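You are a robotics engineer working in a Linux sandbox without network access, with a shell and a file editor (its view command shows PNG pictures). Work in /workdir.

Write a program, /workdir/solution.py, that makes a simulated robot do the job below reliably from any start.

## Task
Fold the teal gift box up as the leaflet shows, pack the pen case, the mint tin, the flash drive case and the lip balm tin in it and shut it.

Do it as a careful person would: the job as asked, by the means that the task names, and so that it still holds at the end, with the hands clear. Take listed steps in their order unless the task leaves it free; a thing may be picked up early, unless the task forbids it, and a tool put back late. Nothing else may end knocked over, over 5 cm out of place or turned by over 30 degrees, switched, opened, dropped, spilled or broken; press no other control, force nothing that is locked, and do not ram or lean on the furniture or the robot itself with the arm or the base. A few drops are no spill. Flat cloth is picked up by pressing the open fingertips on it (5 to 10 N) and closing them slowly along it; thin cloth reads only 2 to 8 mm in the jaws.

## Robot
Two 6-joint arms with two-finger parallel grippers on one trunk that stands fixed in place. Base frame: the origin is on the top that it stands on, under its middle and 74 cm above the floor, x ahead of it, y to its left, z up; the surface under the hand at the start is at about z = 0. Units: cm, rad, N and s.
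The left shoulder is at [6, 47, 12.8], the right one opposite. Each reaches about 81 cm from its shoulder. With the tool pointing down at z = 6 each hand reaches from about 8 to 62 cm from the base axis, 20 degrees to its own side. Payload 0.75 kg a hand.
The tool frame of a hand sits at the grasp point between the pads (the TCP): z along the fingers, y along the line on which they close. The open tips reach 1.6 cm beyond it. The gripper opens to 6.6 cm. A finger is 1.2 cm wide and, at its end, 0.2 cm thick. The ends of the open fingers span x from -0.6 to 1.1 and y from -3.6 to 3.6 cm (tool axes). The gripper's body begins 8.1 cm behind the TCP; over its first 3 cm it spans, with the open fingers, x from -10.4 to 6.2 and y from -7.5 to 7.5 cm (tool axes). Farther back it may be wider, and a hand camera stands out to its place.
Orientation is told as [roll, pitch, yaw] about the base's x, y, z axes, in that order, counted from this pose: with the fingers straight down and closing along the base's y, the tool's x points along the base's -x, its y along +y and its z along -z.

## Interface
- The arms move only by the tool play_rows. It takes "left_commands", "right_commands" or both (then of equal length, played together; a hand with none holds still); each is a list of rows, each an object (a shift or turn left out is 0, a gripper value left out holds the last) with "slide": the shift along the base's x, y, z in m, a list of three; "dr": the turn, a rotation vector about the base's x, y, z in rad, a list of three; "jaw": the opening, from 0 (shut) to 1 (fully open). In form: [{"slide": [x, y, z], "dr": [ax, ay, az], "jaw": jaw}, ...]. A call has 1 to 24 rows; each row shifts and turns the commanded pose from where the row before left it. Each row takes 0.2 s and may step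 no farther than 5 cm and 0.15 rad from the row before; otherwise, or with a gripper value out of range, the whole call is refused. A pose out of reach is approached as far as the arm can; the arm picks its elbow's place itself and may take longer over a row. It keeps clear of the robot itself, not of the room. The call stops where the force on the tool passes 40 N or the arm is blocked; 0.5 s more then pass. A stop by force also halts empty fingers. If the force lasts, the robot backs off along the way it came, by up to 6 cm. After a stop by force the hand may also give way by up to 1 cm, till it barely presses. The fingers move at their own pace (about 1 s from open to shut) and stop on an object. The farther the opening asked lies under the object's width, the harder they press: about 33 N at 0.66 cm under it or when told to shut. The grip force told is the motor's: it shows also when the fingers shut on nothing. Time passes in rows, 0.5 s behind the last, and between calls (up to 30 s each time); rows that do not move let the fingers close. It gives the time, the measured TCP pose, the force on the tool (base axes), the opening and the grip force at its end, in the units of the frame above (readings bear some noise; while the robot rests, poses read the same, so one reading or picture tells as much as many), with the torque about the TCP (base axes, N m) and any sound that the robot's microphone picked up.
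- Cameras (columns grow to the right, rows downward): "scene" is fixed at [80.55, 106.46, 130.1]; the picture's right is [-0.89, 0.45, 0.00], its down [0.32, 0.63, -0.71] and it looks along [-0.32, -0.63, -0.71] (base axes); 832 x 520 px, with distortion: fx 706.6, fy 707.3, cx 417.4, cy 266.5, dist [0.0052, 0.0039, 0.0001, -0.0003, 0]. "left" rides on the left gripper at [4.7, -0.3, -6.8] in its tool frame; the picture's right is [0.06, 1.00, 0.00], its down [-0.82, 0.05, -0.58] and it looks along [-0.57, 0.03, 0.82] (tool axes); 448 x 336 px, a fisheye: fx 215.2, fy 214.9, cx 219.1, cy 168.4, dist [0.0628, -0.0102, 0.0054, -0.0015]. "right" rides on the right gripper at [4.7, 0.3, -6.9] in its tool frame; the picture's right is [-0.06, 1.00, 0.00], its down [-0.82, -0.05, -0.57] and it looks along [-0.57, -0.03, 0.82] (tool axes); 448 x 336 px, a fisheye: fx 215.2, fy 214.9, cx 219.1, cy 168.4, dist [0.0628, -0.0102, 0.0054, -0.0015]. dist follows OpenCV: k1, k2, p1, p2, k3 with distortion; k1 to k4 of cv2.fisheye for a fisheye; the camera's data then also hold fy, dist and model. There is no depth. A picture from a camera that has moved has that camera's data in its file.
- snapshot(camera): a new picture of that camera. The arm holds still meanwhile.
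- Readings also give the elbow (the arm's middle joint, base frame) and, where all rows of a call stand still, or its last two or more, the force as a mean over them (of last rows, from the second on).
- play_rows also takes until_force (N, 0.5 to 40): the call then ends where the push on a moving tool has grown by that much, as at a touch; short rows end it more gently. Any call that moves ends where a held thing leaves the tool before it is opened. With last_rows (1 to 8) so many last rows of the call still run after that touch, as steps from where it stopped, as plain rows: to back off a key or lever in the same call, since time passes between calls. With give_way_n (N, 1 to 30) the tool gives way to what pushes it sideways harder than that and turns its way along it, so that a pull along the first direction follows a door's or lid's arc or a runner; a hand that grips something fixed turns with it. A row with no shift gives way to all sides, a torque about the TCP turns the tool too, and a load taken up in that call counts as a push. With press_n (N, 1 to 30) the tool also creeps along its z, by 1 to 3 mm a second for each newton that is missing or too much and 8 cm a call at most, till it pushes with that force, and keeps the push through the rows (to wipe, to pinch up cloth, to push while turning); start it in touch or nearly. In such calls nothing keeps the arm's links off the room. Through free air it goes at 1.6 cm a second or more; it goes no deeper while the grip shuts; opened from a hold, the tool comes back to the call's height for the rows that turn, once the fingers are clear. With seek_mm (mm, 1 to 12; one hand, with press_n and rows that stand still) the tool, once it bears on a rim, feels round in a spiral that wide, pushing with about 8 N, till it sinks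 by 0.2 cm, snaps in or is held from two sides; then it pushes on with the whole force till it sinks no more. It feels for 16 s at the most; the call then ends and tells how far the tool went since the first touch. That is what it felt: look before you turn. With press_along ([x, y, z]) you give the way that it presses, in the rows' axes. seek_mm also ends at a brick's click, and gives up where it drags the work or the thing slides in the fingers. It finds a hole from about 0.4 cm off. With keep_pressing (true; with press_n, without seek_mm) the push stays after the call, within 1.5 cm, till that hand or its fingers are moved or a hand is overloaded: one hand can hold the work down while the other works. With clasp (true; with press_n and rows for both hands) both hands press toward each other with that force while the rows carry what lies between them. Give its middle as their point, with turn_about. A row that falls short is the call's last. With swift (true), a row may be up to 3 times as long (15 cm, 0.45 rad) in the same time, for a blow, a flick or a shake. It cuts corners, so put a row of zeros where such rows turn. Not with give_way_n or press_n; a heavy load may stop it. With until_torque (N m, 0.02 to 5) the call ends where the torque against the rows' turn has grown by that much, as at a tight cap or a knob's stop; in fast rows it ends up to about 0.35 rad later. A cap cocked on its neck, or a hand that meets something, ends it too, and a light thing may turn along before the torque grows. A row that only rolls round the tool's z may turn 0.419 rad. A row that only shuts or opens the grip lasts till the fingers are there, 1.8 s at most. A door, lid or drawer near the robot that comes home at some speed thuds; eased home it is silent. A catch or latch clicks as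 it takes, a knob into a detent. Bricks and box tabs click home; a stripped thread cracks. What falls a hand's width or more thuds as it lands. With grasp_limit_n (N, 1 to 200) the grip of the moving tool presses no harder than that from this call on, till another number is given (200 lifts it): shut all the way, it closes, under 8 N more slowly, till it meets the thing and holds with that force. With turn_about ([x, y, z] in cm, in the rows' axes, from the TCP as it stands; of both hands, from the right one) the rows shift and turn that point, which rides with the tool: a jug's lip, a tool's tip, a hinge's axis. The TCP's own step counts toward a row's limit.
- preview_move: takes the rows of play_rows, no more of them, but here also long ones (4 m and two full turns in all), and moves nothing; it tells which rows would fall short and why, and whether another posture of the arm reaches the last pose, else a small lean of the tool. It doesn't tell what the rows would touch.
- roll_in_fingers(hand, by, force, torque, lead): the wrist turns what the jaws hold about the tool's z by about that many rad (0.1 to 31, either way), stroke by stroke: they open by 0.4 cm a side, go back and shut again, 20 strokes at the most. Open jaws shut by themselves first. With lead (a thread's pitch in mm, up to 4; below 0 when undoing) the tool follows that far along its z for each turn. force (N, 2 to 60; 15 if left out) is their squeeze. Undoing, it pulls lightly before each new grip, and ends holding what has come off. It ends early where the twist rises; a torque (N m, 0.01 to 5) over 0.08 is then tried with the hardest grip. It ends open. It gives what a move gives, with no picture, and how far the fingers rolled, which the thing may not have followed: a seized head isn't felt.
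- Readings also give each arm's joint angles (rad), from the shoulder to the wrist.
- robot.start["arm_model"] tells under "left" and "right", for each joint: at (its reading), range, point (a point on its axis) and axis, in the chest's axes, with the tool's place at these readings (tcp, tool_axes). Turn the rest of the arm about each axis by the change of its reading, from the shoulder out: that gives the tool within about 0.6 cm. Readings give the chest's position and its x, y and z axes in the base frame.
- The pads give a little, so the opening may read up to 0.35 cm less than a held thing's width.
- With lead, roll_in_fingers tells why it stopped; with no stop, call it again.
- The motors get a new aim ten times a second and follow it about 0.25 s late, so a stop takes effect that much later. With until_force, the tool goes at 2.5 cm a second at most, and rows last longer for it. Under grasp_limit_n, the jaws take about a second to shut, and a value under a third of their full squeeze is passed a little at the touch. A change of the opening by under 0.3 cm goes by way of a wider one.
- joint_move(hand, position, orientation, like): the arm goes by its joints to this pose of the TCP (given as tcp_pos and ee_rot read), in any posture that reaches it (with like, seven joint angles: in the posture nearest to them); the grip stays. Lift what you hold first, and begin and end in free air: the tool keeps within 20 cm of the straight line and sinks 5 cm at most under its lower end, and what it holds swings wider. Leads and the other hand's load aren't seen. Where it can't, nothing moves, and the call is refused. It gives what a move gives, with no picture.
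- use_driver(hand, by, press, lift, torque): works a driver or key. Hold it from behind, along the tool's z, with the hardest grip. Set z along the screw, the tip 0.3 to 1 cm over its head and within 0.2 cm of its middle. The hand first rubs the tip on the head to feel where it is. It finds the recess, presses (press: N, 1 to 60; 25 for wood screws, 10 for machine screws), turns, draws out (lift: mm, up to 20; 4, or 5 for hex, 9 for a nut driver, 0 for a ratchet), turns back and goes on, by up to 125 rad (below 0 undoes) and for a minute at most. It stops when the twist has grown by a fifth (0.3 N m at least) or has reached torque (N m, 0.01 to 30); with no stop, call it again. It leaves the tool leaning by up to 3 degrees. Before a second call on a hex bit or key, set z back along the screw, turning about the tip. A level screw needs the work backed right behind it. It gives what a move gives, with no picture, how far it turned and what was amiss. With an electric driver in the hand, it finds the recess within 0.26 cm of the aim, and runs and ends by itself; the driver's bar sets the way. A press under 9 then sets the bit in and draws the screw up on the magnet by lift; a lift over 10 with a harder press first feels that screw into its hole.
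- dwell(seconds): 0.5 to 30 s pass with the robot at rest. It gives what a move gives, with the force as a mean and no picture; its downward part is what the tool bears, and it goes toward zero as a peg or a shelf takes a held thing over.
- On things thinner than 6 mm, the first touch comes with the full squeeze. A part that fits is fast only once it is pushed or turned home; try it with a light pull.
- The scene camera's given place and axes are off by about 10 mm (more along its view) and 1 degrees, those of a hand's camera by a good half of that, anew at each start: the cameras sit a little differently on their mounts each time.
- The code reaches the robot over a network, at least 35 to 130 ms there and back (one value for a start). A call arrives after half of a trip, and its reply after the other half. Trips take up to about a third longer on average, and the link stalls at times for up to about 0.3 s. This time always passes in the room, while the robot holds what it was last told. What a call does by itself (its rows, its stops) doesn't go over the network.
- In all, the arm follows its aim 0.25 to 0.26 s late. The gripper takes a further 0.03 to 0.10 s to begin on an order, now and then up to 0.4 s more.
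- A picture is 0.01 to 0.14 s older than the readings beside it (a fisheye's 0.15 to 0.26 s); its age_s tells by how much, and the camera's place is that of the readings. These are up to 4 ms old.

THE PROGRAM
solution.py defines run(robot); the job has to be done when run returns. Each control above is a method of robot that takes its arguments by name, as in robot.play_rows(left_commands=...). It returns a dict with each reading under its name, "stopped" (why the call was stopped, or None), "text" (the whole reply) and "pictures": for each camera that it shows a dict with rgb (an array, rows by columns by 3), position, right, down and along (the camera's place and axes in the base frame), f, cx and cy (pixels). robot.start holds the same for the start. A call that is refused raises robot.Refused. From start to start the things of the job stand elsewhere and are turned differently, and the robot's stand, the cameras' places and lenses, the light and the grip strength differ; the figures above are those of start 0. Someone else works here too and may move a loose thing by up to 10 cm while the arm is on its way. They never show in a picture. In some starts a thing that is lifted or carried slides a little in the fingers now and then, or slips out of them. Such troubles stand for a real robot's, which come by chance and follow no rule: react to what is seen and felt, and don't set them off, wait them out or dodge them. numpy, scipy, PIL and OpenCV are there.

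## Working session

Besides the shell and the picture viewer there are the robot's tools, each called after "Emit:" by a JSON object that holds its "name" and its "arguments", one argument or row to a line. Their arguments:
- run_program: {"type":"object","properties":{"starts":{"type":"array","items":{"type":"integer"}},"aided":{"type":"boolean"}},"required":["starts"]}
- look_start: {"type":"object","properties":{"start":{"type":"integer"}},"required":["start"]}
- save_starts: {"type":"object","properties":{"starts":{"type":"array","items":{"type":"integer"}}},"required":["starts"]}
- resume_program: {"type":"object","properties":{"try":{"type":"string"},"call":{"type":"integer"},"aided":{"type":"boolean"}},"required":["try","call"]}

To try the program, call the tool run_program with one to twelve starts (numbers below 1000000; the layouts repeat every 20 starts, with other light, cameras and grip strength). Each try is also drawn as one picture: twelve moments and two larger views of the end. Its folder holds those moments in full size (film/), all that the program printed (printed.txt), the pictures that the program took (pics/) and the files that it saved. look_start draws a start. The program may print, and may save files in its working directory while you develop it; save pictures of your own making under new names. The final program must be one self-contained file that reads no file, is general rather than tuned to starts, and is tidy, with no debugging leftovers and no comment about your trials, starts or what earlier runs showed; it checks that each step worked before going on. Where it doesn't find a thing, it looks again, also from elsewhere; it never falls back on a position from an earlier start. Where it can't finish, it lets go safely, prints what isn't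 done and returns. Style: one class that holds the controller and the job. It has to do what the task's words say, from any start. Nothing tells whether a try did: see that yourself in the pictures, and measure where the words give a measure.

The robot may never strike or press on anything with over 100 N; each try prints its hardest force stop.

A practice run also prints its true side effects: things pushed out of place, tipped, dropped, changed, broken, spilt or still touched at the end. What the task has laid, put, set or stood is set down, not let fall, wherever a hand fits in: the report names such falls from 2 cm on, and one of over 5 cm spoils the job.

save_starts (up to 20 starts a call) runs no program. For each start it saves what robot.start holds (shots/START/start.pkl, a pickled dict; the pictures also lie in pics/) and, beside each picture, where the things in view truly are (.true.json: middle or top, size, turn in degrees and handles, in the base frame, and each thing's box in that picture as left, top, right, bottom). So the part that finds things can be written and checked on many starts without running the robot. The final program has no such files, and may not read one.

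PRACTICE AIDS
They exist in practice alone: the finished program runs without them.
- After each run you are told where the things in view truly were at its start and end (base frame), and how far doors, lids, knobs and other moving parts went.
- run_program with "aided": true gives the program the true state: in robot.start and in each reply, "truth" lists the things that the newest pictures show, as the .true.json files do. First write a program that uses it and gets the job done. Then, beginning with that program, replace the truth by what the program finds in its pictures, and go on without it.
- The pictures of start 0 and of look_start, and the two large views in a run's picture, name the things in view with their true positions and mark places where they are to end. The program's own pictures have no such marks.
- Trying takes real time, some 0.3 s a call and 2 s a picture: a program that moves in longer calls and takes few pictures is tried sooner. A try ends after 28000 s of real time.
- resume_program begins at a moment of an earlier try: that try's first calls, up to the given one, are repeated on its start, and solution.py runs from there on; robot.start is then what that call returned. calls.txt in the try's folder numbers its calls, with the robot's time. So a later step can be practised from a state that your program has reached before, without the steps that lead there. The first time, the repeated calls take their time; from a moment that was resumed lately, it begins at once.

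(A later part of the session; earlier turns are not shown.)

```bash
cd /workdir; cat src/a_head.py
```

```text
"""Fold the teal gift box, pack the four items in it and shut it.

Work is planned in the box's frame: u runs toward the front wall, v to its left,
z up, in cm; angles are in degrees unless they are joint angles.
"""
import re
from contextlib import suppress
from types import SimpleNamespace

import cv2
import numpy as np
from scipy.optimize import least_squares
from scipy.spatial.distance import cdist
from scipy.spatial.transform import Rotation

X, Y, Z = np.eye(3)
DOWN = np.diag([-1.0, 1.0, -1.0])  # tool axes at zero roll, pitch and yaw

# Arm: the joints that move, and how they yield to gravity, friction and load.
JOINTS = [0, 1, 3, 4, 5, 6]
STIFFNESS = np.array([150, 300, 300, 40, 70, 20.0])  # N m / rad
FRICTION = np.radians([0.16, 0.42, 0.35, 0.13, 0.22, 0.15])
LOAD_FRICTION = np.radians([0, 0.078, 0, 0, 0, 0])  # per N m of gravity
SAG = np.radians([0, 0.165, 0.085, 0.7, 0.2, 0])  # per N m of gravity
# Unknown errors of an arm: joint offsets, base shift, base tilt, tool tilt, flex.
ARM_SIGMA = np.r_[np.radians([1.2, 1.5, 1.5, 4, 2, 4]), 0.7, 0.7, 0.3,
                  np.radians([0.3, 0.3, 0.35, 0.35, 0.1, 0.15])]
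JAW = 6.6  # the widest opening
TIP = np.array([0.35, 0.0, 1.6])  # between the fingertips, tool axes
# Points on the gripper's body: its bar and the housings of its two cameras.
BODY = np.array([(x, y, z) for z in (-8.1, -11.1) for x, y in (
    [(x, y) for x in (-2, 0, 2) for y in (-7.5, -5, 5, 7.5)]
    + [(x, y) for x in np.linspace(-10.4, 6.2, 8) for y in (-2.4, 0, 2.4)])] + [(6.2, 0, -6.3), (3.5, 0, -5.3)])

# The blank. Panel: parent, point on its hinge, hinge axis, outline when flat.
CARD = 0.3


def mirror(outline):
    return [(u, -v) for u, v in outline][::-1]


def both(half):
    return half + mirror(half)


PANELS = {
    "base": (None, (0, 0), (1, 0), both([(7.15, 9.65), (-7.15, 9.65)])),
    "front": ("base", (7.15, 0), (0, -1), both([(11.85, 9.65), (7.15, 9.65)])),
    "top": ("front", (11.85, 0), (0, -1), both([(12.5, 9.3), (11.85, 9.3)])),
    "inner": ("top", (12.5, 0), (0, -1), both(
        [(16.95, 3.65), (17.25, 3.8), (17.25, 6.9), (16.95, 7.05), (16.95, 9.0), (12.5, 9.25)])),
    "back": ("base", (-7.15, 0), (0, 1), both([(-7.15, 9.65), (-11.9, 9.65)])),
    "lid": ("back", (-11.9, 0), (0, 1), both([(-11.9, 9.25), (-25.2, 9.25)])),
    "flap": ("lid", (-25.2, 0), (0, 1), both([(-25.2, 8.6), (-29.0, 7.5)])),
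}
for _s, _n, _m in ((1, "+", list), (-1, "-", mirror)):
    PANELS["side" + _n] = ("base", (0, 9.65 * _s), (_s, 0), _m(
        [(6.85, 9.65), (6.85, 14.35), (-6.95, 14.35), (-6.95, 9.65)]))
    PANELS["front ear" + _n] = ("side" + _n, (6.85, 0), (0, -1), _m(
        [(12.75, 9.95), (12.75, 13.1), (10.8, 14.15), (6.85, 14.15), (6.85, 9.95)]))
    PANELS["back ear" + _n] = ("side" + _n, (-6.95, 0), (0, 1), _m(
        [(-6.95, 9.95), (-6.95, 14.15), (-10.3, 14.15), (-12.25, 13.3), (-12.25, 9.95)]))
    PANELS["wing" + _n] = ("lid", (0, 9.25 * _s), (_s, 0), _m(
        [(-12.3, 9.25), (-12.8, 10.2), (-14.2, 11.6), (-16.5, 12.9), (-22.9, 12.9), (-24.3, 9.25)]))
NAMES = list(PANELS)
# Angles of the back wall, the lid and its flap at which the lid comes to rest; the last is shut.
LID_RESTS = [(0, 0, 63), (40, 0, 63), (48, 28, 64), (48, 40, 64), (50, 53, 64), (90, 92, 88)]
SLOT = [(6.15, 3.55), (6.15, 7.15), (6.7, 7.15), (6.7, 3.55)]

# The gifts: size along the jaws' line, across it and up; colour; place in the box.
GIFTS = {
    "pen case": SimpleNamespace(size=(3.2, 13.0, 2.0), colour="dark", round=False, place=(-4.6, 0.0)),
    "mint tin": SimpleNamespace(size=(5.6, 3.8, 1.8), colour="red", round=False, place=(1.2, -5.2)),
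    "flash drive case": SimpleNamespace(size=(5.4, 4.0, 1.9), colour="yellow", round=False, place=(1.2, -0.3)),
    "lip balm tin": SimpleNamespace(size=(5.0, 5.0, 1.9), colour="yellow", round=True, place=(1.4, 5.2)),
}


class Trouble(Exception):
    """A step could not be done."""


# ---------------------------------------------------------------- geometry

def turn(vector):
    return cv2.Rodrigues(np.array(vector, float))[0]


def about(axis, degrees):
    return turn(axis * np.radians(degrees))


def turn_of(matrix):
    return Rotation.from_matrix(matrix).as_rotvec()


def heading(degrees):
    return about(Z, degrees)[:, 0]


def leaning(toward, tilt, spin=0, aside=0):
    """Tool axes with the hand leaning to a heading; at no spin the -y finger is the lower."""
    return about(Z, toward + 90) @ about(X, tilt) @ about(Y, aside) @ about(Z, spin) @ DOWN


def ways(most, spins=(0, 180)):
    """Ways (spin, aside) to turn a hand about its work, each with its cost."""
    return [(abs(aside) / 40, (spin, aside)) for spin in spins
            for aside in np.linspace(-most, most, 3 if most < 20 else 5)]


def tip_at(tip, R):
    """The tool's pose that has the point between its fingertips at a place."""
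    return np.array(tip) - R @ TIP, R


def forward(arm, q):
    """Tool place, axes, Jacobian and gravity torques at joint angles q."""
    R, t, axes, points = np.eye(3), np.zeros(3), np.zeros((6, 3)), np.zeros((6, 3))
    for i in range(6):
        axes[i], points[i] = R @ arm.axes[i], R @ arm.points[i] + t
        R = R @ turn(arm.axes[i] * (q[i] - arm.at[i]))
        t = points[i] - R @ arm.points[i]
    p, R = R @ arm.tcp + t, R @ arm.tool
    J = np.vstack([np.cross(axes, p - points).T, axes.T])
    weight = np.zeros(6)
    for mass, centre, n in ((0.8, points[1:3].mean(0), 2), (0.6, points[[2, 4]].mean(0), 3),
                            (0.3, points[4], 4), (0.9, points[4] + 9 * R[:, 2], 6)):
        d = centre - points[:n]
        weight[:n] += 0.098 * mass * (d[:, 0] * axes[:n, 1] - d[:, 1] * axes[:n, 0])
    return p, R, J, weight


def actual(arm, q, error):
    """Where the tool truly is when the joints read q."""
    flex = np.r_[0, error[13:15], 0, 0, 0] * forward(arm, q)[3]
    p, R, J, _ = forward(arm, q + error[:6] + flex)
    base, tilt = turn([*error[9:11], 0]), turn([*error[11:13], 0])
    p = base @ (p - arm.points[1]) + arm.points[1] + error[6:9]
    return p + base @ R @ (TIP - tilt @ TIP), base @ R @ tilt, J


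def inverse(model, p, R, q):
    """Joint angles near q that bring a model's tool to a pose, and the miss in cm."""
    q = np.array(q, float)
    for _ in range(60):
        at, axes, J = model(q)[:3]
        miss = np.r_[p - at, 20 * turn_of(R @ axes.T)]
        if np.linalg.norm(miss) < 2e-3:
            break
        J = np.vstack([J[:3], 20 * J[3:]])
        step = J.T @ np.linalg.solve(J @ J.T + 0.3 * np.eye(6), miss)
        q += step * min(1, 0.4 / abs(step).max())
    return q, np.linalg.norm(miss)


def panel_frames(angles):
    """Each panel's turn and shift from the flat blank, in the box's frame."""
    frames = {"base": (np.eye(3), np.zeros(3))}
    for name in NAMES[1:]:
        parent, point, axis, _ = PANELS[name]
        R, p = about(np.array([*axis, 0.0]), angles[name]), np.array([*point, CARD / 2])
        above, shift = frames[parent]
        frames[name] = (above @ R, above @ (p - R @ p) + shift)
    return frames


def within(outline, points):
    a = np.array(outline, float)
    b, x, y = np.roll(a, -1, 0), points[:, :1], points[:, 1:2]
    crossing = (b[:, 0] - a[:, 0]) * (y - a[:, 1]) / (b[:, 1] - a[:, 1] + 1e-12) + a[:, 0]
    return (((a[:, 1] > y) != (b[:, 1] > y)) & (x < crossing)).sum(1) % 2 == 1


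def first_panel(frames, eye, points):
    """How far along the rays from the eye through the points card is met (1 is the point)."""
    best = np.full(len(points), np.inf)
    for name, (R, t) in frames.items():
        start, ray = (eye - t) @ R, (points - eye) @ R
        s = (CARD / 2 - start[2]) / (ray[:, 2] + 1e-12)
        hit = (s > 0) & (s < best) & within(PANELS[name][3], start + s[:, None] * ray)
        best[hit] = s[hit]
    return best


def edge_samples():
    """Points along every panel's outline: place, outward way, panel, whether on a cut edge."""
    rows = []
    for index, name in enumerate(NAMES):
        for ring in [PANELS[name][3]] + ([SLOT, mirror(SLOT)] if name == "base" else []):
            for a, b in zip(np.array(ring, float), np.roll(ring, -1, 0)):
                length = np.linalg.norm(b - a)
                count = int(length / 0.4) if length > 0.9 else 0
                rows += [[*(a + (b - a) * (k + 0.5) / count), CARD / 2,
                          (b - a)[1] / length, (a - b)[0] / length, 0, index] for k in range(count)]
    rows = np.array(rows)
    place, out, panel = rows[:, :3], rows[:, 3:6], rows[:, 6].astype(int)
    joined = sum(within(PANELS[n][3], place + 0.1 * out) & (panel != i) for i, n in enumerate(NAMES))
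    return place, out, panel, joined == 0


def edge_places(frames):
    R, shift = (np.array([frames[n][k] for n in NAMES])[EDGE_PANEL] for k in (0, 1))
    return np.einsum("nij,nj->ni", R, EDGE) + shift


def carried_by(name, hinge):
    return name is not None and (name == hinge or carried_by(PANELS[name][0], hinge))


EDGE, EDGE_OUT, EDGE_PANEL, EDGE_CUT = edge_samples()
ROLLED_IN = (EDGE_PANEL == 0) & EDGE_CUT | np.array([name.startswith("front ear") for name in NAMES])[EDGE_PANEL]
BACK_EARS = np.array([name.startswith("back ear") for name in NAMES])[EDGE_PANEL]
CARRIES = np.array([[carried_by(name, hinge) for hinge in NAMES] for name in NAMES])


# ---------------------------------------------------------------- pictures

def camera_axes(camera):
    return np.array([camera["right"], camera["down"], camera["along"]], float)


def carried(camera, R, shift):
    """The camera after its frame is turned and shifted."""
    right, down, along = camera_axes(camera) @ R.T
    return dict(camera, position=R @ camera["position"] + shift, right=right, down=down, along=along)


def project(camera, points):
    q, k = (points - np.array(camera["position"])) @ camera_axes(camera).T, camera["dist"]
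    if camera["model"] == "fisheye":
        r = np.hypot(q[..., 0], q[..., 1]) + 1e-9
        a = np.arctan2(r, q[..., 2])
        scale = a * np.polyval([k[3], k[2], k[1], k[0], 1], np.minimum(a * a, 3)) / r
    else:
        depth = np.maximum(q[..., 2], 1e-3)
        r2 = np.minimum((q[..., 0] ** 2 + q[..., 1] ** 2) / depth ** 2, 2)
        scale = (1 + r2 * (k[0] + r2 * k[1])) / depth
    return q[..., :2] * scale[..., None] * [camera["f"], camera["fy"]] + [camera["cx"], camera["cy"]]


def sample(image, pixels):
    """Image values at any array of pixel places; zero outside the image."""
    flat = np.clip(pixels.reshape(-1, 2), -9, 9999).astype(np.float32)
    padded = np.pad(flat, ((0, 1024 - len(flat) % 1024), (0, 0))).reshape(-1, 1024, 2)
    values = cv2.remap(image, padded, None, cv2.INTER_LINEAR, borderValue=0)
    return values.reshape(-1, *image.shape[2:])[:len(flat)].reshape(pixels.shape[:-1] + image.shape[2:])


def across(camera, points, along, outward):
    """Pixels of points on edges, and the unit pixel ways across those edges, pointing outward."""
    pixels = project(camera, points)
    way = (project(camera, points + 0.02 * along) - pixels)[:, ::-1] * [1, -1]
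    way *= np.sign((way * (project(camera, points + 0.02 * outward) - pixels)).sum(1))[:, None]
    return pixels, way / (np.linalg.norm(way, axis=1)[:, None] + 1e-12)


def colour_maps(rgb):
    """Teal strength, teal purity, and where the view is free of the robot's black parts."""
    image = cv2.GaussianBlur(rgb.astype(np.float32), (0, 0), 0.6)
    strength = image[..., 1:].mean(2) - image[..., 0]
    purity = strength / (image.mean(2) + 25)
    dark = ((image.max(2) < 0.45 * np.percentile(image.max(2), 90)) & (purity < 0.25)).astype(np.uint8)
    solid = cv2.dilate(cv2.morphologyEx(dark, cv2.MORPH_OPEN, np.ones((8, 8))), np.ones((5, 5)))
    return strength, purity, (1 - solid).astype(np.float32)


def finger_edges(opening):
    """Points on the fingers' outlines as the hand's camera sees them, in tool axes."""
    front, back = np.array([0.836, opening / 2 + 0.317, 1.6]), np.array([-0.136, opening / 2, 1.6])
    lines = ((front, np.array([0.2, 0.417, -1]), np.linspace(0.3, 2.5, 10), [1, 0, 0.3]),
             (back, np.array([-0.37, 0.104, -1]), np.linspace(0.3, 5, 12), [0, -1, 0]),
             (back, 0.972 * X, np.linspace(0.2, 0.8, 5), [0, -1, 0]))
    rows = np.array([np.array([start + t * way, way, out]) * [1, side, 1]
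                     for side in (-1, 1) for start, way, ts, out in lines for t in ts])
    return rows[:, 0], rows[:, 1], rows[:, 2]


def mount_from_fingers(camera, opening):
    """The hand camera's true place in tool axes, from where it shows the fingers."""
    def nudged(x):
        R = turn(x[3:])
        return carried(camera, R, camera["position"] - R @ camera["position"] + x[:3])

    value = camera["rgb"].astype(np.float32).max(2)
    points, along, outward = finger_edges(opening)
    soft, way = np.log(cv2.GaussianBlur(value, (0, 0), 1.5) + 20), across(camera, points, along, outward)[1]
    x = np.zeros(6)
    for span, step, gap in ((2.4, 0.2, 4), (0.2, 0.05, 2)):
        line = np.arange(-span, span + 0.01, step)
        shifts = np.stack(np.meshgrid(line, line, line), -1).reshape(-1, 3) + x[:3]
        pixels = project(camera, points - shifts[:, None])
        contrast = sample(soft, pixels + gap * way) - sample(soft, pixels - gap * way)
        x[:3] = shifts[np.minimum(contrast, 0.8).mean(1).argmax()]
    sharp = cv2.GaussianBlur(value, (0, 0), 0.6)
    for reach in (6, 4, 3):
        pixels, way = across(nudged(x), points, along, outward)
        steps = np.arange(-reach, reach + 0.01, 0.25)
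        profile = sample(sharp, pixels[:, None] + way[:, None] * steps[:, None])
        rise = profile[:, 4:] - profile[:, :-4]
        target, seen = (pixels * way).sum(1) + steps[2:-2][rise.argmax(1)], rise.max(1) > 12
        fit = least_squares(
            lambda y: np.r_[55 * y[3:], ((project(nudged(y), points) * way).sum(1) - target)[seen]],
            x, loss="soft_l1", f_scale=0.5)
        x = fit.x
    return nudged(x), np.mean(abs(fit.fun[3:]) < 1) * seen.mean() if seen.any() else 0


def visible_edges(camera, angles):
    """Where teal should end in a picture: points, pixels, ways across, and sample numbers.

    A cut edge that faces the camera shows as a brown strip, with teal on one side or both.
    """
    frames, eye = panel_frames(angles), camera["position"]
    R, middle = np.array([frames[n][0] for n in NAMES])[EDGE_PANEL], edge_places(frames)
    out, normal, distance = np.einsum("nij,nj->ni", R, EDGE_OUT), R[:, :, 2], np.linalg.norm(middle - eye, axis=1)
    sight, pixels = (middle - eye) / distance[:, None], project(camera, middle)
    facing = (normal * sight).sum(1)
    framed = ((pixels > 6) & (pixels < np.array(camera["rgb"].shape[1::-1]) - 7)).all(1)
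    framed &= ~(ROLLED_IN & (angles["front"] + angles["top"] > 130) | BACK_EARS & (angles["back"] > 80))
    strips = np.nonzero(framed & EDGE_CUT & (-(out * sight).sum(1) * CARD * camera["f"] > 1.5 * distance))[0]
    plain = np.setdiff1d(np.nonzero(framed & (abs(facing) > 0.08))[0], strips)
    index = np.r_[plain, strips, strips]
    side = np.repeat([1, 1, -1], [len(plain), len(strips), len(strips)])
    is_strip, face = np.arange(len(index)) >= len(plain), -(side * np.sign(facing[index]))[:, None] * normal[index]
    along, far = np.cross(normal, out)[index], distance[index]
    beyond = np.cross(along, sight[index])
    onward = np.where(is_strip[:, None], -face, out[index])
    beyond *= (np.sign((beyond * onward).sum(1)) / np.linalg.norm(beyond, axis=1))[:, None]
    points = middle[index] + CARD / 2 * np.where(EDGE_CUT[index, None], face, beyond)
    before, at, after = np.split(first_panel(frames, eye, np.vstack(
        [points - 0.012 * far[:, None] * beyond, points, points + 0.25 * beyond])), 3)
    covered = (cdist(sight[index], sight[strips]) < 0.25 / distance[strips] + 0.008) & (far[:, None] > distance[strips] + 1)
    slot, nearest = (EDGE_PANEL[index] == 0) & EDGE_CUT[index], 1 - 0.5 / far
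    keep = (np.isinf(after) | (is_strip | slot) & (after > nearest)) & (at > nearest) & ~covered.any(1)
    keep &= np.isfinite(before)
    return (points[keep], *across(camera, points[keep], along[keep], beyond[keep]), index[keep], frames)


def teal_ends(maps, pixels, way, reach):
    """How far along each way the teal really ends, and whether it was found within reach."""
    steps = np.arange(-reach - 2, reach + 2.01, 0.5)
    line = pixels[:, None] + way[:, None] * steps[:, None]
    strength, purity, free = (sample(m, line) for m in maps)
    drop = strength[:, 3:-5] - strength[:, 5:-3]
    ends = (purity[:, :-8] > 0.25) & (purity[:, 6:-2] < 0.7 * purity[:, :-8]) & (free[:, 8:] > 0.9)
    score = np.where(ends, drop, 0) * np.exp(-0.5 * (steps[4:-4] / reach) ** 2)
    rows, best = np.arange(len(pixels)), score.argmax(1)
    found = (score[rows, best] > 4) & (best > 0) & (best < drop.shape[1] - 1)
    a, b, c = (drop[rows, np.clip(best + k, 0, drop.shape[1] - 1)] for k in (-1, 0, 1))
    fine = np.clip(0.5 * (a - c) / np.minimum(a - 2 * b + c, -1e-6), -1, 1)
    return steps[4:-4][best] + 0.5 * fine, found


def fit_box(camera, pivot, angles, prior, start=None):
    """Fit the camera's pose (shift, turn about the pivot) and the hinges' angles to a picture.

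    Gives the change of those values, their covariance, and for each panel how many of its
    edge points were in view and how many of those matched.
    """
    maps, information = colour_maps(camera["rgb"]), np.linalg.inv(prior)
    x, covariance = np.zeros(len(prior)) if start is None else start, prior
    for reach in (32, 22, 15, 10, 6, 4, 3, 2.5)[0 if start is None else 4:]:
        R = turn(x[3:6])
        view = carried(camera, R, pivot - R @ pivot + x[:3])
        bent = {name: angles[name] + change for name, change in zip(NAMES, x[6:])}
        points, pixels, way, index, frames = visible_edges(view, bent)
        slope = np.stack([((project(view, points + 0.01 * e) - pixels) * way).sum(1) for e in np.eye(3)], 1) * 100
        J = np.hstack([-slope, -np.cross(points - pivot - x[:3], slope), np.zeros((len(points), len(NAMES)))])
        for k, name in enumerate(NAMES[1:], 1):
            (axes, shift), (_, point, axis, _) = frames[name], PANELS[name]
            swing = np.cross(axes @ [*axis, 0], points - axes @ [*point, CARD / 2] - shift)
            J[:, 6 + k] = np.radians((swing * slope).sum(1)) * CARRIES[EDGE_PANEL[index], k]
        offset, found = teal_ends(maps, pixels, way, reach)
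        step, noise = np.zeros(len(x)), max(reach / 3, 1.0)
        for _ in range(4):
            weight = found / (1 + (2 * (offset - J @ step) / noise) ** 2) / noise ** 2
            covariance = np.linalg.inv(J.T @ (J * weight[:, None]) + information)
            step = covariance @ (J.T @ (weight * offset) - information @ x)
        x = x + step
    in_view = (sample(maps[2], pixels + 2 * way) > 0.9) & (sample(maps[2], pixels - 2 * way) > 0.9)
    matched = found & (abs(offset - J @ step) < 1.2)
    counts = [np.bincount(EDGE_PANEL[index][m], minlength=len(NAMES)) for m in (in_view | matched, matched)]
    return x, covariance, counts[0], counts[1]


def search_box(camera, angles, guess, spans):
    """The box's place and heading near a guess that best explain the teal in a picture."""
    _, purity, free = colour_maps(camera["rgb"])
    evidence = cv2.GaussianBlur(np.where(purity > 0.25, 1, -free).astype(np.float32), (0, 0), 1.5)
    frames = panel_frames(angles)
    card = np.array([frames[NAMES[k]][0] @ p + frames[NAMES[k]][1]
                     for p, k in zip((EDGE - 0.9 * EDGE_OUT)[::7], EDGE_PANEL[::7])])
    around = np.array([frames[NAMES[k]][0] @ p + frames[NAMES[k]][1]
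                       for p, k in zip((EDGE + 1.5 * EDGE_OUT)[::4], EDGE_PANEL[::4])])
    eye = (camera["position"] - [*guess[:2], 0]) @ about(Z, guess[2])
    around = around[np.isinf(first_panel(frames, eye, around))]
    points, sign = np.vstack([card, around]), np.r_[np.ones(len(card)), -np.ones(len(around))]
    best = (-np.inf, guess)
    for (span, sweep), step, swing in ((spans, 2, 8), ((2, 8), 0.5, 2)):
        line, (x, y, yaw) = np.arange(-span, span + 0.01, step), best[1]
        places = np.stack(np.meshgrid(x + line, y + line, 0), -1).reshape(-1, 1, 3)
        for h in yaw + np.arange(-sweep, sweep + 0.01, swing):
            score = sample(evidence, project(camera, places + points @ about(Z, h).T)) @ sign / len(sign)
            if score.max() > best[0]:
                best = (score.max(), np.array([*places[score.argmax(), 0, :2], h]))
    return best



def gift_shade(rgb, colour):
    """How strongly each pixel shows a gift's colour; about 1 on the gift, 0 on grey."""
    image = cv2.GaussianBlur(rgb.astype(np.float32), (0, 0), 0.6)
    red, green, blue = image.transpose(2, 0, 1)
    if colour == "dark":
        light = image.max(2) + np.ptp(image, axis=2) + 10
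        return np.clip(np.log(np.percentile(image.max(2), 90) / light), 0, 1.4).astype(np.float32)
    shade = (red - green) / (red + 30) if colour == "red" else (np.minimum(red, green) - blue) / (green + 30)
    return np.clip(shade / 0.6, 0, 1)


def gift_outline(gift):
    """Points round a gift's foot, side by side, and the outward way at each."""
    half, spread = np.array([*gift.size[:2], 0]) / 2, np.linspace(-0.8, 0.8, 7)
    if gift.round:
        outward = np.array([heading(side + 45 * t) for side in range(0, 360, 90) for t in spread])
        return outward * half, outward
    outward = np.repeat([X, Y, -X, -Y], len(spread), 0)
    return (outward + np.cross(Z, outward) * np.tile(spread, 4)[:, None]) * half, outward


def find_gift(camera, gift, around, span, floor, sides=4):
    """The place and heading near a guess where a gift's outline shows best, and how well.

    The score rests on the weakest of so many of its sides; the round tin has a white lid.
    """
    shade, (outline, outward) = gift_shade(camera["rgb"], gift.colour), gift_outline(gift)

    unlike_lid = shade + 0.5 * gift_shade(camera["rgb"], "dark") if gift.round else 1 - shade

    def mean_on_top(image, points):
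        return sample(image, project(camera, points + gift.size[2] * Z)).mean(1)

    def rate(places, yaw, gap):
        R = about(Z, yaw)
        edge, out = places + outline @ R.T, outward @ R.T
        edge[..., 2] += gift.size[2] * (((camera["position"] - edge) * out).sum(-1) < 0)
        pixels = [project(camera, edge + k * out) for k in (gap, -gap, -min(gap, 0.2))]
        outer, inner, rim = (sample(shade, p) for p in pixels)
        framed = ((pixels[0] > 2) & (pixels[0] < np.array(shade.shape[::-1]) - 3)).all(-1)
        contrast = np.sort(((np.maximum(inner, rim) - outer) * framed).reshape(len(places), 4, -1).mean(2))[:, -sides:]
        filled = (0.9 if gift.round else 1.4) - 2 * mean_on_top(unlike_lid, places + 0.55 * outline @ R.T)
        weakest = (2.5 if gift.round else 0.8) * contrast[:, 0] + 0.1 * contrast.mean(1)
        return np.min([weakest, contrast.mean(1), filled], 0)

    pose, scores = np.array([*around[:2], 0.0]), []
    for span, step, sweep, swing, gap in ((span, 0.4, 90, 8, 0.6), (0.6, 0.15, 8, 2, 0.35), (0.2, 0.05, 2, 0.7, 0.2)):
        line = np.arange(-span, span + 0.01, step)
        places = np.stack(np.meshgrid(pose[0] + line, pose[1] + line, floor), -1).reshape(-1, 1, 3)
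        if not gift.round:
            standing_out = mean_on_top(shade, places + outward) - mean_on_top(shade, places + 7.5 * outward) / 2
            places = places[np.argsort(-standing_out)[:1200]]
        yaws = [0] if gift.round else pose[2] + np.arange(-sweep, sweep + 0.01, swing)
        rated = np.array([rate(places, yaw, gap) for yaw in yaws])
        k, i = np.unravel_index(rated.argmax(), rated.shape)
        pose, scores = np.array([*places[i, 0, :2], yaws[k]]), scores + [rated.max()]
    return pose, max(scores)
```

```bash
cd /workdir; cat src/b_ctl.py
```

```text
class BoxPacker:
    """Holds the two-arm controller, what is known of the box, and the job."""

    def __init__(self, robot):
        self.robot, self.reading = robot, robot.start
        self.arms = {hand: self.new_arm(hand, k) for k, hand in enumerate(("left", "right"))}
        # One filter holds the box's place and heading, then the errors of both arms.
        self.state = np.zeros(3 + 2 * len(ARM_SIGMA))
        self.covariance = np.diag(np.r_[2, 2, 3, ARM_SIGMA, ARM_SIGMA] ** 2)
        self.angles = dict.fromkeys(NAMES, 0.0)
        self.doubt = dict.fromkeys(NAMES, 0.2)
        self.near, self.far = "right", "left"  # the hands on the box's -v and +v sides
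        self.first_place = self.held = None
        self.clicks = 0
        for hand in self.arms:
            self.read(hand)
            self.arms[hand].command = self.read_pose(hand)
            self.hold_here(hand)

    # ------------------------------------------------------------ arms

    def new_arm(self, hand, number):
        model, chest = self.reading["arm_model"][hand], np.array([0, 0, 12.8])
        axes = np.array(model["axis"], float)[JOINTS]
        left, _, right = np.linalg.svd(np.array(model["tool_axes"]).T)
        first = 3 + number * len(ARM_SIGMA)
        return SimpleNamespace(
            at=np.array(model["at"])[JOINTS], axes=axes / np.linalg.norm(axes, axis=1)[:, None],
            points=np.array(model["point"])[JOINTS] + chest, tcp=np.array(model["tcp"]) + chest,
            tool=left @ right, limits=np.array(model["range"])[JOINTS], mount=None,
            errors=slice(first, first + len(ARM_SIGMA)), drift=np.zeros(6), trim=np.zeros(3))

    def call(self, control, **arguments):
        try:
            reply = getattr(self.robot, control)(**arguments)
        except self.robot.Refused as refusal:
            raise Trouble(f"{control} was refused: {refusal}") from None
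        self.clicks += reply["text"].count("click")
        if control != "snapshot":
            self.reading = reply
            for hand in self.arms:
                self.read(hand)
        return reply

    def read_pose(self, hand):
        turned = Rotation.from_euler("xyz", self.reading[hand + "_ee_rot"]).as_matrix()
        return np.array(self.reading[hand + "_tcp_pos"], float), turned @ DOWN

    def read(self, hand):
        arm = self.arms[hand]
        rough = np.array(self.reading[hand + "_joint angles"])[JOINTS]
        arm.q = inverse(lambda q: forward(arm, q), *self.read_pose(hand), rough)[0]
        arm.opening, arm.force = self.reading[hand + "_opening"], np.array(self.reading[hand + "_contact_force"])

    def hold_here(self, hand):
        """Plan on from where the arm has come to rest."""
        arm = self.arms[hand]
        arm.goal, arm.aim, arm.push, arm.trim = arm.q.copy(), arm.q.copy(), np.zeros(3), np.zeros(3)

    def box_frame(self, state=None):
        x, y, yaw = (self.state if state is None else state)[:3]
        return about(Z, yaw), np.array([x, y, 0])

    def tool_pose(self, hand, q=None, state=None):
        """The tool's true place, axes and Jacobian in the box's frame."""
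        arm, (B, origin) = self.arms[hand], self.box_frame(state)
        p, R, J = actual(arm, arm.q if q is None else q, (self.state if state is None else state)[arm.errors])
        return (p - origin) @ B, B.T @ R, np.vstack([B.T @ J[:3], B.T @ J[3:]])

    def tip(self, hand, finger=0, q=None):
        """Where a fingertip (-1 or 1), or the point between them, is."""
        p, R, _ = self.tool_pose(hand, q)
        return p + R @ (TIP + finger * self.arms[hand].opening / 2 * Y)

    def posture(self, hand, p, R):
        """Joint angles for a tool pose, with the wrist unflipped; None if out of reach."""
        arm, (B, origin) = self.arms[hand], self.box_frame()
        wrist = B @ (p - 20 * R[:, 2]) + origin - arm.points[1]
        waist, x_axis, way = np.arctan2(wrist[1], wrist[0]), B @ R[:, 0], arm.axes[0, 2]
        seed = np.array([way * waist, 0.3, 1.6, 0, 1.2, way * (waist - np.arctan2(-x_axis[1], -x_axis[0]))])
        q, miss = inverse(lambda q: self.tool_pose(hand, q), p, R, seed)
        q = (q + np.pi) % (2 * np.pi) - np.pi
        inside = (q > arm.limits[:, 0] + 0.08).all() and (q < arm.limits[:, 1] - 0.08).all()
        return q if miss < 0.05 and inside and q[2] > 0.3 and q[4] > 0.15 else None

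    def clearance(self, hand, p, R):
        """How far a gripper's body stays off the table, the card, the pole and the other gripper."""
        body, (B, origin) = p + BODY @ R.T, self.box_frame()
        other, axes, _ = self.tool_pose("left" if hand == "right" else "right")
        around = (body @ B.T + origin)[:, :2]
        return min(body[:, 2].min(), cdist(body, edge_places(panel_frames(self.angles))[::3]).min() - 0.7,
                   cdist(body, other + BODY @ axes.T).min() - 2,
                   (np.linalg.norm(around, axis=1) - np.where(body[:, 2] < 14, 4, 2.8)).min(),
                   np.linalg.norm(around - self.arms[hand].points[1, :2], axis=1).min() - 9)

    def ease(self, hand, poses):
        """How well an arm gets through tool poses (1 is at ease, under 0 strained), and its joint path."""
        arm, q, worst, path = self.arms[hand], self.posture(hand, *poses[0]), 1.0, []
        for p, R in poses if q is not None else []:
            q, miss = inverse(lambda a: self.tool_pose(hand, a), p, R, q)
            inside = min((q - arm.limits[:, 0]).min(), (arm.limits[:, 1] - q).min())
            worst = min(worst, (inside - 0.08) / 0.3, (q[2] - 0.4) / 0.6, (q[4] - 0.2) / 0.4,
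                        (self.clearance(hand, p, R) - 0.7) / 1.5, 2 - 20 * miss)
            path.append(q)
        return (worst if path else -9), path

    def passes(self, hand, path):
        """Whether the robot's own preview lets an arm through a joint path."""
        arm = self.arms[hand]
        path = [*np.linspace(arm.goal, path[0], 5)[1:-1], *path]
        poses = [arm.command] + [forward(arm, q)[:2] for q in path]
        rows = [{"slide": list((p - p0) / 100), "dr": list(turn_of(R @ R0.T))}
                for (p0, R0), (p, R) in zip(poses, poses[1:])]
        text = self.robot.preview_move(**{hand + "_commands": rows})["text"]
        self.note('preview', text[:200]) if 'every row is in reach' not in text else 0
        return "short by" not in text

    def choose(self, hand, options, poses_of):
        """The option, out of (cost, option) pairs, whose tool poses suit the arm best."""
        rated = []
        for cost, option in options:
            ease, path = self.ease(hand, poses_of(option))
            rated.append((ease - cost, option, path))
        rated.sort(key=lambda r: -r[0])
        for ease, option, path in rated[:8]:
            if ease > -0.8 and self.passes(hand, path):
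                self.note('choose', round(ease, 2), option)
                return option
        raise Trouble(f"the {hand} hand cannot reach its work")

    def play(self, plans, trim=True, **options):
        """Play rows of (joint goal, push on the world, jaw), making up for sag and friction."""
        rows, source = {hand: [] for hand in plans}, []
        for k in range(max(map(len, plans.values()))):
            steps = {}
            for hand, plan in plans.items():
                arm, (q, push, jaw) = self.arms[hand], plan[min(k, len(plan) - 1)]
                _, _, J, weight = forward(arm, q)
                arm.trim = arm.trim * np.exp(-np.linalg.norm(J[:3] @ (q - arm.goal)) / 8)
                aim = q + J[:3].T @ (self.box_frame()[0] @ push) / 100 / STIFFNESS
                moving = abs(aim - arm.aim) > np.radians(0.06)
                arm.drift = np.where(moving, np.sign(aim - arm.aim), arm.drift)
                arm.goal, arm.push, arm.aim = q, push, np.where(moving, aim, arm.aim)
                p, R = forward(arm, aim - SAG * weight + (FRICTION + LOAD_FRICTION * abs(weight)) * arm.drift)[:2]
                steps[hand] = (p + arm.trim - arm.command[0], turn_of(R @ arm.command[1].T), jaw)
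                arm.command = (p + arm.trim, R)
            parts = 1 + int(max(max(np.linalg.norm(s[0]) / 4.9, np.linalg.norm(s[1]) / 0.148) for s in steps.values()))
            source += [k] * parts
            for hand, (shift, turned, jaw) in steps.items():
                row = {"slide": list(shift / 100 / parts), "dr": list(turned / parts)}
                rows[hand] += [row if jaw is None else dict(row, jaw=min(1.0, jaw / JAW))] * parts
        pins = {hand: [(arm.goal, arm.push, None)] for hand, arm in self.arms.items() if arm.push.any()}
        for first in range(0, len(source), 24):
            part = {hand + "_commands": r[first:first + 24] for hand, r in rows.items()}
            reply = self.call("play_rows", **part, **options)
            if self.heed(reply):
                row = re.search(r"row (\d+)", reply["text"])
                k = source[min(first + int(row[1]) - 1, len(source) - 1) if row else first]
                self.note('go on', k, {h: a.force for h, a in self.arms.items()})
                return self.play({**pins, **{h: p[min(k, len(p) - 1):] for h, p in plans.items()}}, trim, **options)
        for hand in plans:
            arm = self.arms[hand]
            if trim and not arm.push.any():
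                self.correct(arm)

    def correct(self, arm):
        """Learn from a free arm's miss: a small one is friction, the rest a shifted command."""
        (p, R), (goal, axes) = forward(arm, arm.q)[:2], forward(arm, arm.goal)[:2]
        miss, turned = goal - p, turn_of(R @ axes.T)
        trim = np.clip(arm.trim + 0.8 * miss, -0.25, 0.25)
        turned *= max(0.0, 1 - 0.004 / (np.linalg.norm(turned) + 1e-9))
        arm.command = (arm.command[0] - (arm.trim + 0.8 * miss - trim), turn(turned) @ arm.command[1])
        arm.trim, arm.aim = trim, arm.q.copy()

    def heed(self, reply):
        """Work the commands out anew after a call that ended early; tells if only a hold was lost."""
        short = [hand for hand in self.arms if hand + " hand out of reach" in reply["text"]]
        for hand in self.arms if reply["stopped"] else short:
            arm = self.arms[hand]
            sag = 0 if reply["stopped"] else SAG * forward(arm, arm.q)[3]
            arm.command = forward(arm, arm.q - sag)[:2]
            self.hold_here(hand)
        if "left the tool" in (reply["stopped"] or ""):
            return True
        if reply["stopped"] or short:
            raise Trouble(f"a move ended early ({reply['stopped'] or 'out of reach'})")
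        return False

    def line(self, hand, poses, step=2.5, jaw=None):
        """Rows that go straight through tool poses (place, axes, push)."""
        arm, plan = self.arms[hand], []
        q, (p0, R0, _), push0 = arm.goal, self.tool_pose(hand, arm.goal), arm.push
        for p, R, push in poses:
            turned, push = turn_of(R @ R0.T), np.zeros(3) if push is None else np.array(push, float)
            count = 1 + int(max(np.linalg.norm(p - p0) / step, np.linalg.norm(turned) / 0.11))
            for t in np.arange(1, count + 1) / count:
                q, miss = inverse(lambda a: self.tool_pose(hand, a), p0 + t * (p - p0), turn(t * turned) @ R0, q)
                if miss > 0.5:
                    raise Trouble(f"the {hand} hand cannot reach its place")
                plan.append((q, push0 + t * (push - push0), jaw))
            p0, R0, push0 = p, R, push
        return plan

    def trace(self, hand, tips, R=None, finger=0, push=None, step=2.5, jaw=None, trim=True):
        """Lead a fingertip (-1 or 1), or the point between them, through places."""
        tips, arm = np.atleast_2d(tips), self.arms[hand]
        R = self.tool_pose(hand, arm.goal)[1] if R is None else R
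        offset = R @ (TIP + finger * (arm.opening if jaw is None else min(jaw, JAW)) / 2 * Y)
        pushes = push if np.ndim(push) == 2 else [push] * len(tips)
        self.play({hand: self.line(hand, [(t - offset, R, f) for t, f in zip(tips, pushes)], step, jaw)}, trim)

    def grip(self, hand, opening, force=200):
        """Move the jaws to an opening, with a limit to their squeeze."""
        self.heed(self.call("play_rows", **{hand + "_commands": [{"jaw": min(1.0, opening / JAW)}]}, grasp_limit_n=force))

    def feel(self, hand, at, R, finger, heights):
        """Lower a fingertip through heights till it bears on something; gives the height reached."""
        arm = self.arms[hand]
        for z in heights:
            before = self.tip(hand, finger)[2]
            self.trace(hand, (*at, z), R, finger, trim=False)
            now = self.tip(hand, finger)[2]
            if arm.force[2] > 11 or before - now < 0.05 and now - z > (0.1 if arm.force[2] > 4 else 0.7):
                return now
        raise Trouble(f"the {hand} hand felt no surface")

    def touch(self, hand, at, R, finger, height):
        """Set a fingertip down gently on a surface of known height; what is felt corrects the arm."""
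        arm = self.arms[hand]
        self.trace(hand, [(*at, height + 0.9), (*at, height + 0.3)], R, finger, step=0.6, trim=False)
        felt, state = self.feel(hand, at, R, finger, height + np.arange(0.15, -1, -0.13)), self.state
        if felt > height + 0.55:
            raise Trouble(f"the {hand} hand met something on its way down")
        slope = np.zeros(len(state))
        for k in range(len(state))[arm.errors]:
            self.state = state + 1e-5 * np.eye(len(state))[k]
            slope[k] = (self.tip(hand, finger)[2] - felt) / 1e-5
        self.covariance[arm.errors.start + 8, arm.errors.start + 8] += 0.08 ** 2
        gain = self.covariance @ slope / (slope @ self.covariance @ slope + 0.03 ** 2)
        self.state = state + gain * (height - felt)
        self.covariance -= np.outer(gain, slope @ self.covariance)
        self.note('touch', hand, round(felt - height, 2), arm.force)
        self.hold_here(hand)

    def rise(self, hand, height):
        """Rows that take the fingertips up to a height: straight, unless that is out of reach."""
        p, R, _ = self.tool_pose(hand, self.arms[hand].goal)
        up = max(0.0, height - (p + R @ TIP)[2])
        way = Z + (0.6 * self.homeward(hand) if self.posture(hand, p + up * Z, R) is None else 0)
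        return self.line(hand, [(p + up * way, R, None)], 3.5)

    def homeward(self, hand):
        """The level way from a hand to its shoulder."""
        B, origin = self.box_frame()
        way = ((self.arms[hand].points[1] - origin) @ B - self.tip(hand)) * [1, 1, 0]
        return way / np.linalg.norm(way)

    def flight(self, hand, tip, R, jaw=None, height=11):
        """Rows that rise, cross by the joints and come down with the fingertips' middle at a place."""
        p = np.array(tip, float) - R @ TIP
        over = self.posture(hand, p + max(0.0, height - tip[2]) * Z, R)
        if over is None:
            raise Trouble(f"the {hand} hand cannot reach its place")
        plan = self.rise(hand, height)
        start = plan[-1][0]
        ends = np.array([self.tip(hand, q=start), self.tip(hand, q=over)])
        count = 1 + int(max(np.linalg.norm(ends[1] - ends[0]) / 3.5, abs(over - start).max() / 0.12))
        for t in np.arange(1, count + 1) / count:
            q = start + t * (over - start)
            at, axes, _ = self.tool_pose(hand, q)
            level = at + (np.interp(t, (0, 1), ends[:, 2]) - (at + axes @ TIP)[2]) * Z
            plan.append((inverse(lambda a: self.tool_pose(hand, a), level, axes, q)[0], np.zeros(3), jaw))
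        drop = max(0.0, height - tip[2])
        for left in drop * np.linspace(1, 0, 1 + int(np.ceil(drop / 1.3)))[1:] ** 1.5:
            over = inverse(lambda q: self.tool_pose(hand, q), p + left * Z, R, over)[0]
            plan.append((over, np.zeros(3), jaw))
        return plan

    def fly(self, hand, tip, R, jaw=None, height=11):
        self.play({hand: self.flight(hand, tip, R, jaw, height)})

    def wait(self, seconds):
        self.call("dwell", seconds=seconds)

    def park(self, hand):
        """Swing a hand out to its own side by the joints; this also makes its command known."""
        arm = self.arms[hand]
        self.play({hand: self.rise(hand, 16)})
        place = np.array([30, np.sign(arm.points[1, 1]) * 44, 24])
        reply = self.call("joint_move", hand=hand, position=place.tolist(), orientation=[0, 0, 0],
                          like=[0, -0.2, 0, 1.6, 0, 1.7, 0])
        arm.command = (place, DOWN)
        self.hold_here(hand)
        self.heed(reply)

    # ------------------------------------------------------------ looking

    def picture(self, hand):
        """A hand camera's picture, with the camera's true place in the box's frame."""
        self.wait(0.5)
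        arm, camera = self.arms[hand], self.call("snapshot", camera=hand)["pictures"][hand]
        if arm.mount is None or arm.mount[1] < 0.8 and arm.opening > 6:
            p, R = self.read_pose(hand)
            mount = mount_from_fingers(carried(camera, R.T, -p @ R), arm.opening)
            if arm.mount is None or mount[1] > arm.mount[1]:
                arm.mount = mount
        return self.view(hand, camera["rgb"])

    def without_pole(self, camera):
        """The picture with the foot of the robot's pole, which may hide card, painted black like its other parts."""
        (B, origin), rgb = self.box_frame(), camera["rgb"].copy()
        foot = np.array([4.4 * heading(a) + z * Z for a in range(0, 360, 20) for z in (0, 5)])
        cv2.fillConvexPoly(rgb, cv2.convexHull(project(camera, (foot - origin) @ B).astype(np.int32)), 0)
        return dict(camera, rgb=rgb)

    def view(self, hand, rgb):
        p, R, _ = self.tool_pose(hand)
        return carried(dict(self.arms[hand].mount[0], rgb=rgb), R, p)

    def loosen(self, shift, yaw):
        """Allow for the box having moved."""
        self.covariance[:3, :3] += np.diag([shift, shift, yaw]) ** 2

    def expect(self, name, angle, doubt):
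        self.angles[name], self.doubt[name] = angle, doubt

    def match(self, hand, camera, angles, doubt, thorough=False):
        """Fit the box to a hand's picture; gives the filter's next values and the match's tally."""
        pivot, (_, R, _) = self.tip(hand), self.tool_pose(hand)
        H = np.zeros((6, len(self.state)))
        for k in [0, 1, 2, *range(len(self.state))[self.arms[hand].errors]]:
            p, turned, _ = self.tool_pose(hand, state=self.state + 1e-5 * np.eye(len(self.state))[k])
            H[:, k] = np.r_[p + turned @ TIP - pivot, turn_of(turned @ R.T)] / 1e-5
        covariance = self.covariance.copy()
        shifts = self.arms[hand].errors.start + np.arange(6, 9)
        covariance[shifts, shifts] += 0.07 ** 2
        spread = H @ covariance @ H.T + np.diag([0.04] * 3 + [0.005] * 3) ** 2
        prior = np.diag(np.r_[np.zeros(6), [doubt[n] for n in NAMES]] ** 2)
        prior[:6, :6] = spread
        x, _, in_view, matched = first = fit_box(camera, pivot, angles, prior)
        nudges = (X, -X, Y, -Y) if thorough and matched.sum() < 0.9 * in_view.sum() else ()
        starts = [np.r_[x[:3] + 0.4 * way, x[3:6], 0 * x[6:]] for way in nudges]
        fits = [first] + [fit_box(camera, pivot, angles, prior, start) for start in starts]
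        x, after, in_view, matched = max(fits, key=lambda fit: 3 * fit[3].sum() - fit[2].sum())
        gain = covariance @ H.T @ np.linalg.inv(spread)
        return SimpleNamespace(
            state=self.state + gain @ x[:6], covariance=covariance - gain @ (spread - after[:6, :6]) @ gain.T,
            angles={n: angles[n] + c for n, c in zip(NAMES, x[6:])},
            doubt={n: min(doubt[n], max(1.5, 2 * s)) for n, s in zip(NAMES, np.sqrt(np.diag(after))[6:])},
            astray={n for n, v, m in zip(NAMES, in_view @ CARRIES, matched @ CARRIES) if v >= 6 and m < 0.55 * v},
            score=3 * matched.sum() - in_view.sum(), tally=(matched.sum(), in_view.sum()),
            good=matched.sum() >= 30 and matched.sum() > 0.6 * in_view.sum())

    def best_match(self, hand, camera, check):
        """The match, with other angles tried for panels to check or not seen where expected."""
        found = self.match(hand, camera, self.angles, self.doubt, thorough=True)
        for name in NAMES:
            if name in check or self.doubt[name] > 2 and name in found.astray:
                tries = [self.match(hand, camera, {**found.angles, name: a}, {**self.doubt, name: 8})
                         for a in range(-39 if "ear" in name else 5, 100, 22)
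                         if name in check or abs(a - self.angles[name]) < 5 * self.doubt[name]]
                other = max((t for t in tries if name not in t.astray and t.doubt[name] < 6),
                            key=lambda t: t.score, default=found)
                if other.score > found.score + (3 if name in check else 10):
                    found = other
        return found

    def look(self, hand, *check, slip=0.25):
        """Update the box's place, its hinges and the arm's errors from a hand's picture."""
        plain, before = self.picture(hand), self.state
        camera = self.without_pole(plain)
        self.loosen(slip, 3 * slip)
        found = self.best_match(hand, camera, check)
        if not found.good:
            x, y, yaw = search_box(camera, self.angles, np.zeros(3), (12, 40))[1]
            B, self.state = self.box_frame()[0], before.copy()
            self.state[:3] += B @ [x, y, 0] + yaw * Z
            self.loosen(1.0, 3.0)
            found = self.best_match(hand, carried(camera, about(Z, -yaw), about(Z, -yaw) @ [-x, -y, 0]), check)
        if not found.good:
            self.state = before
            raise Trouble(f"the {hand} hand's camera does not show the box as expected")
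        self.state, self.covariance = found.state, found.covariance
        for name in set(NAMES) - found.astray:
            self.expect(name, found.angles[name], found.doubt[name])
        return self.view(hand, plain["rgb"])
```

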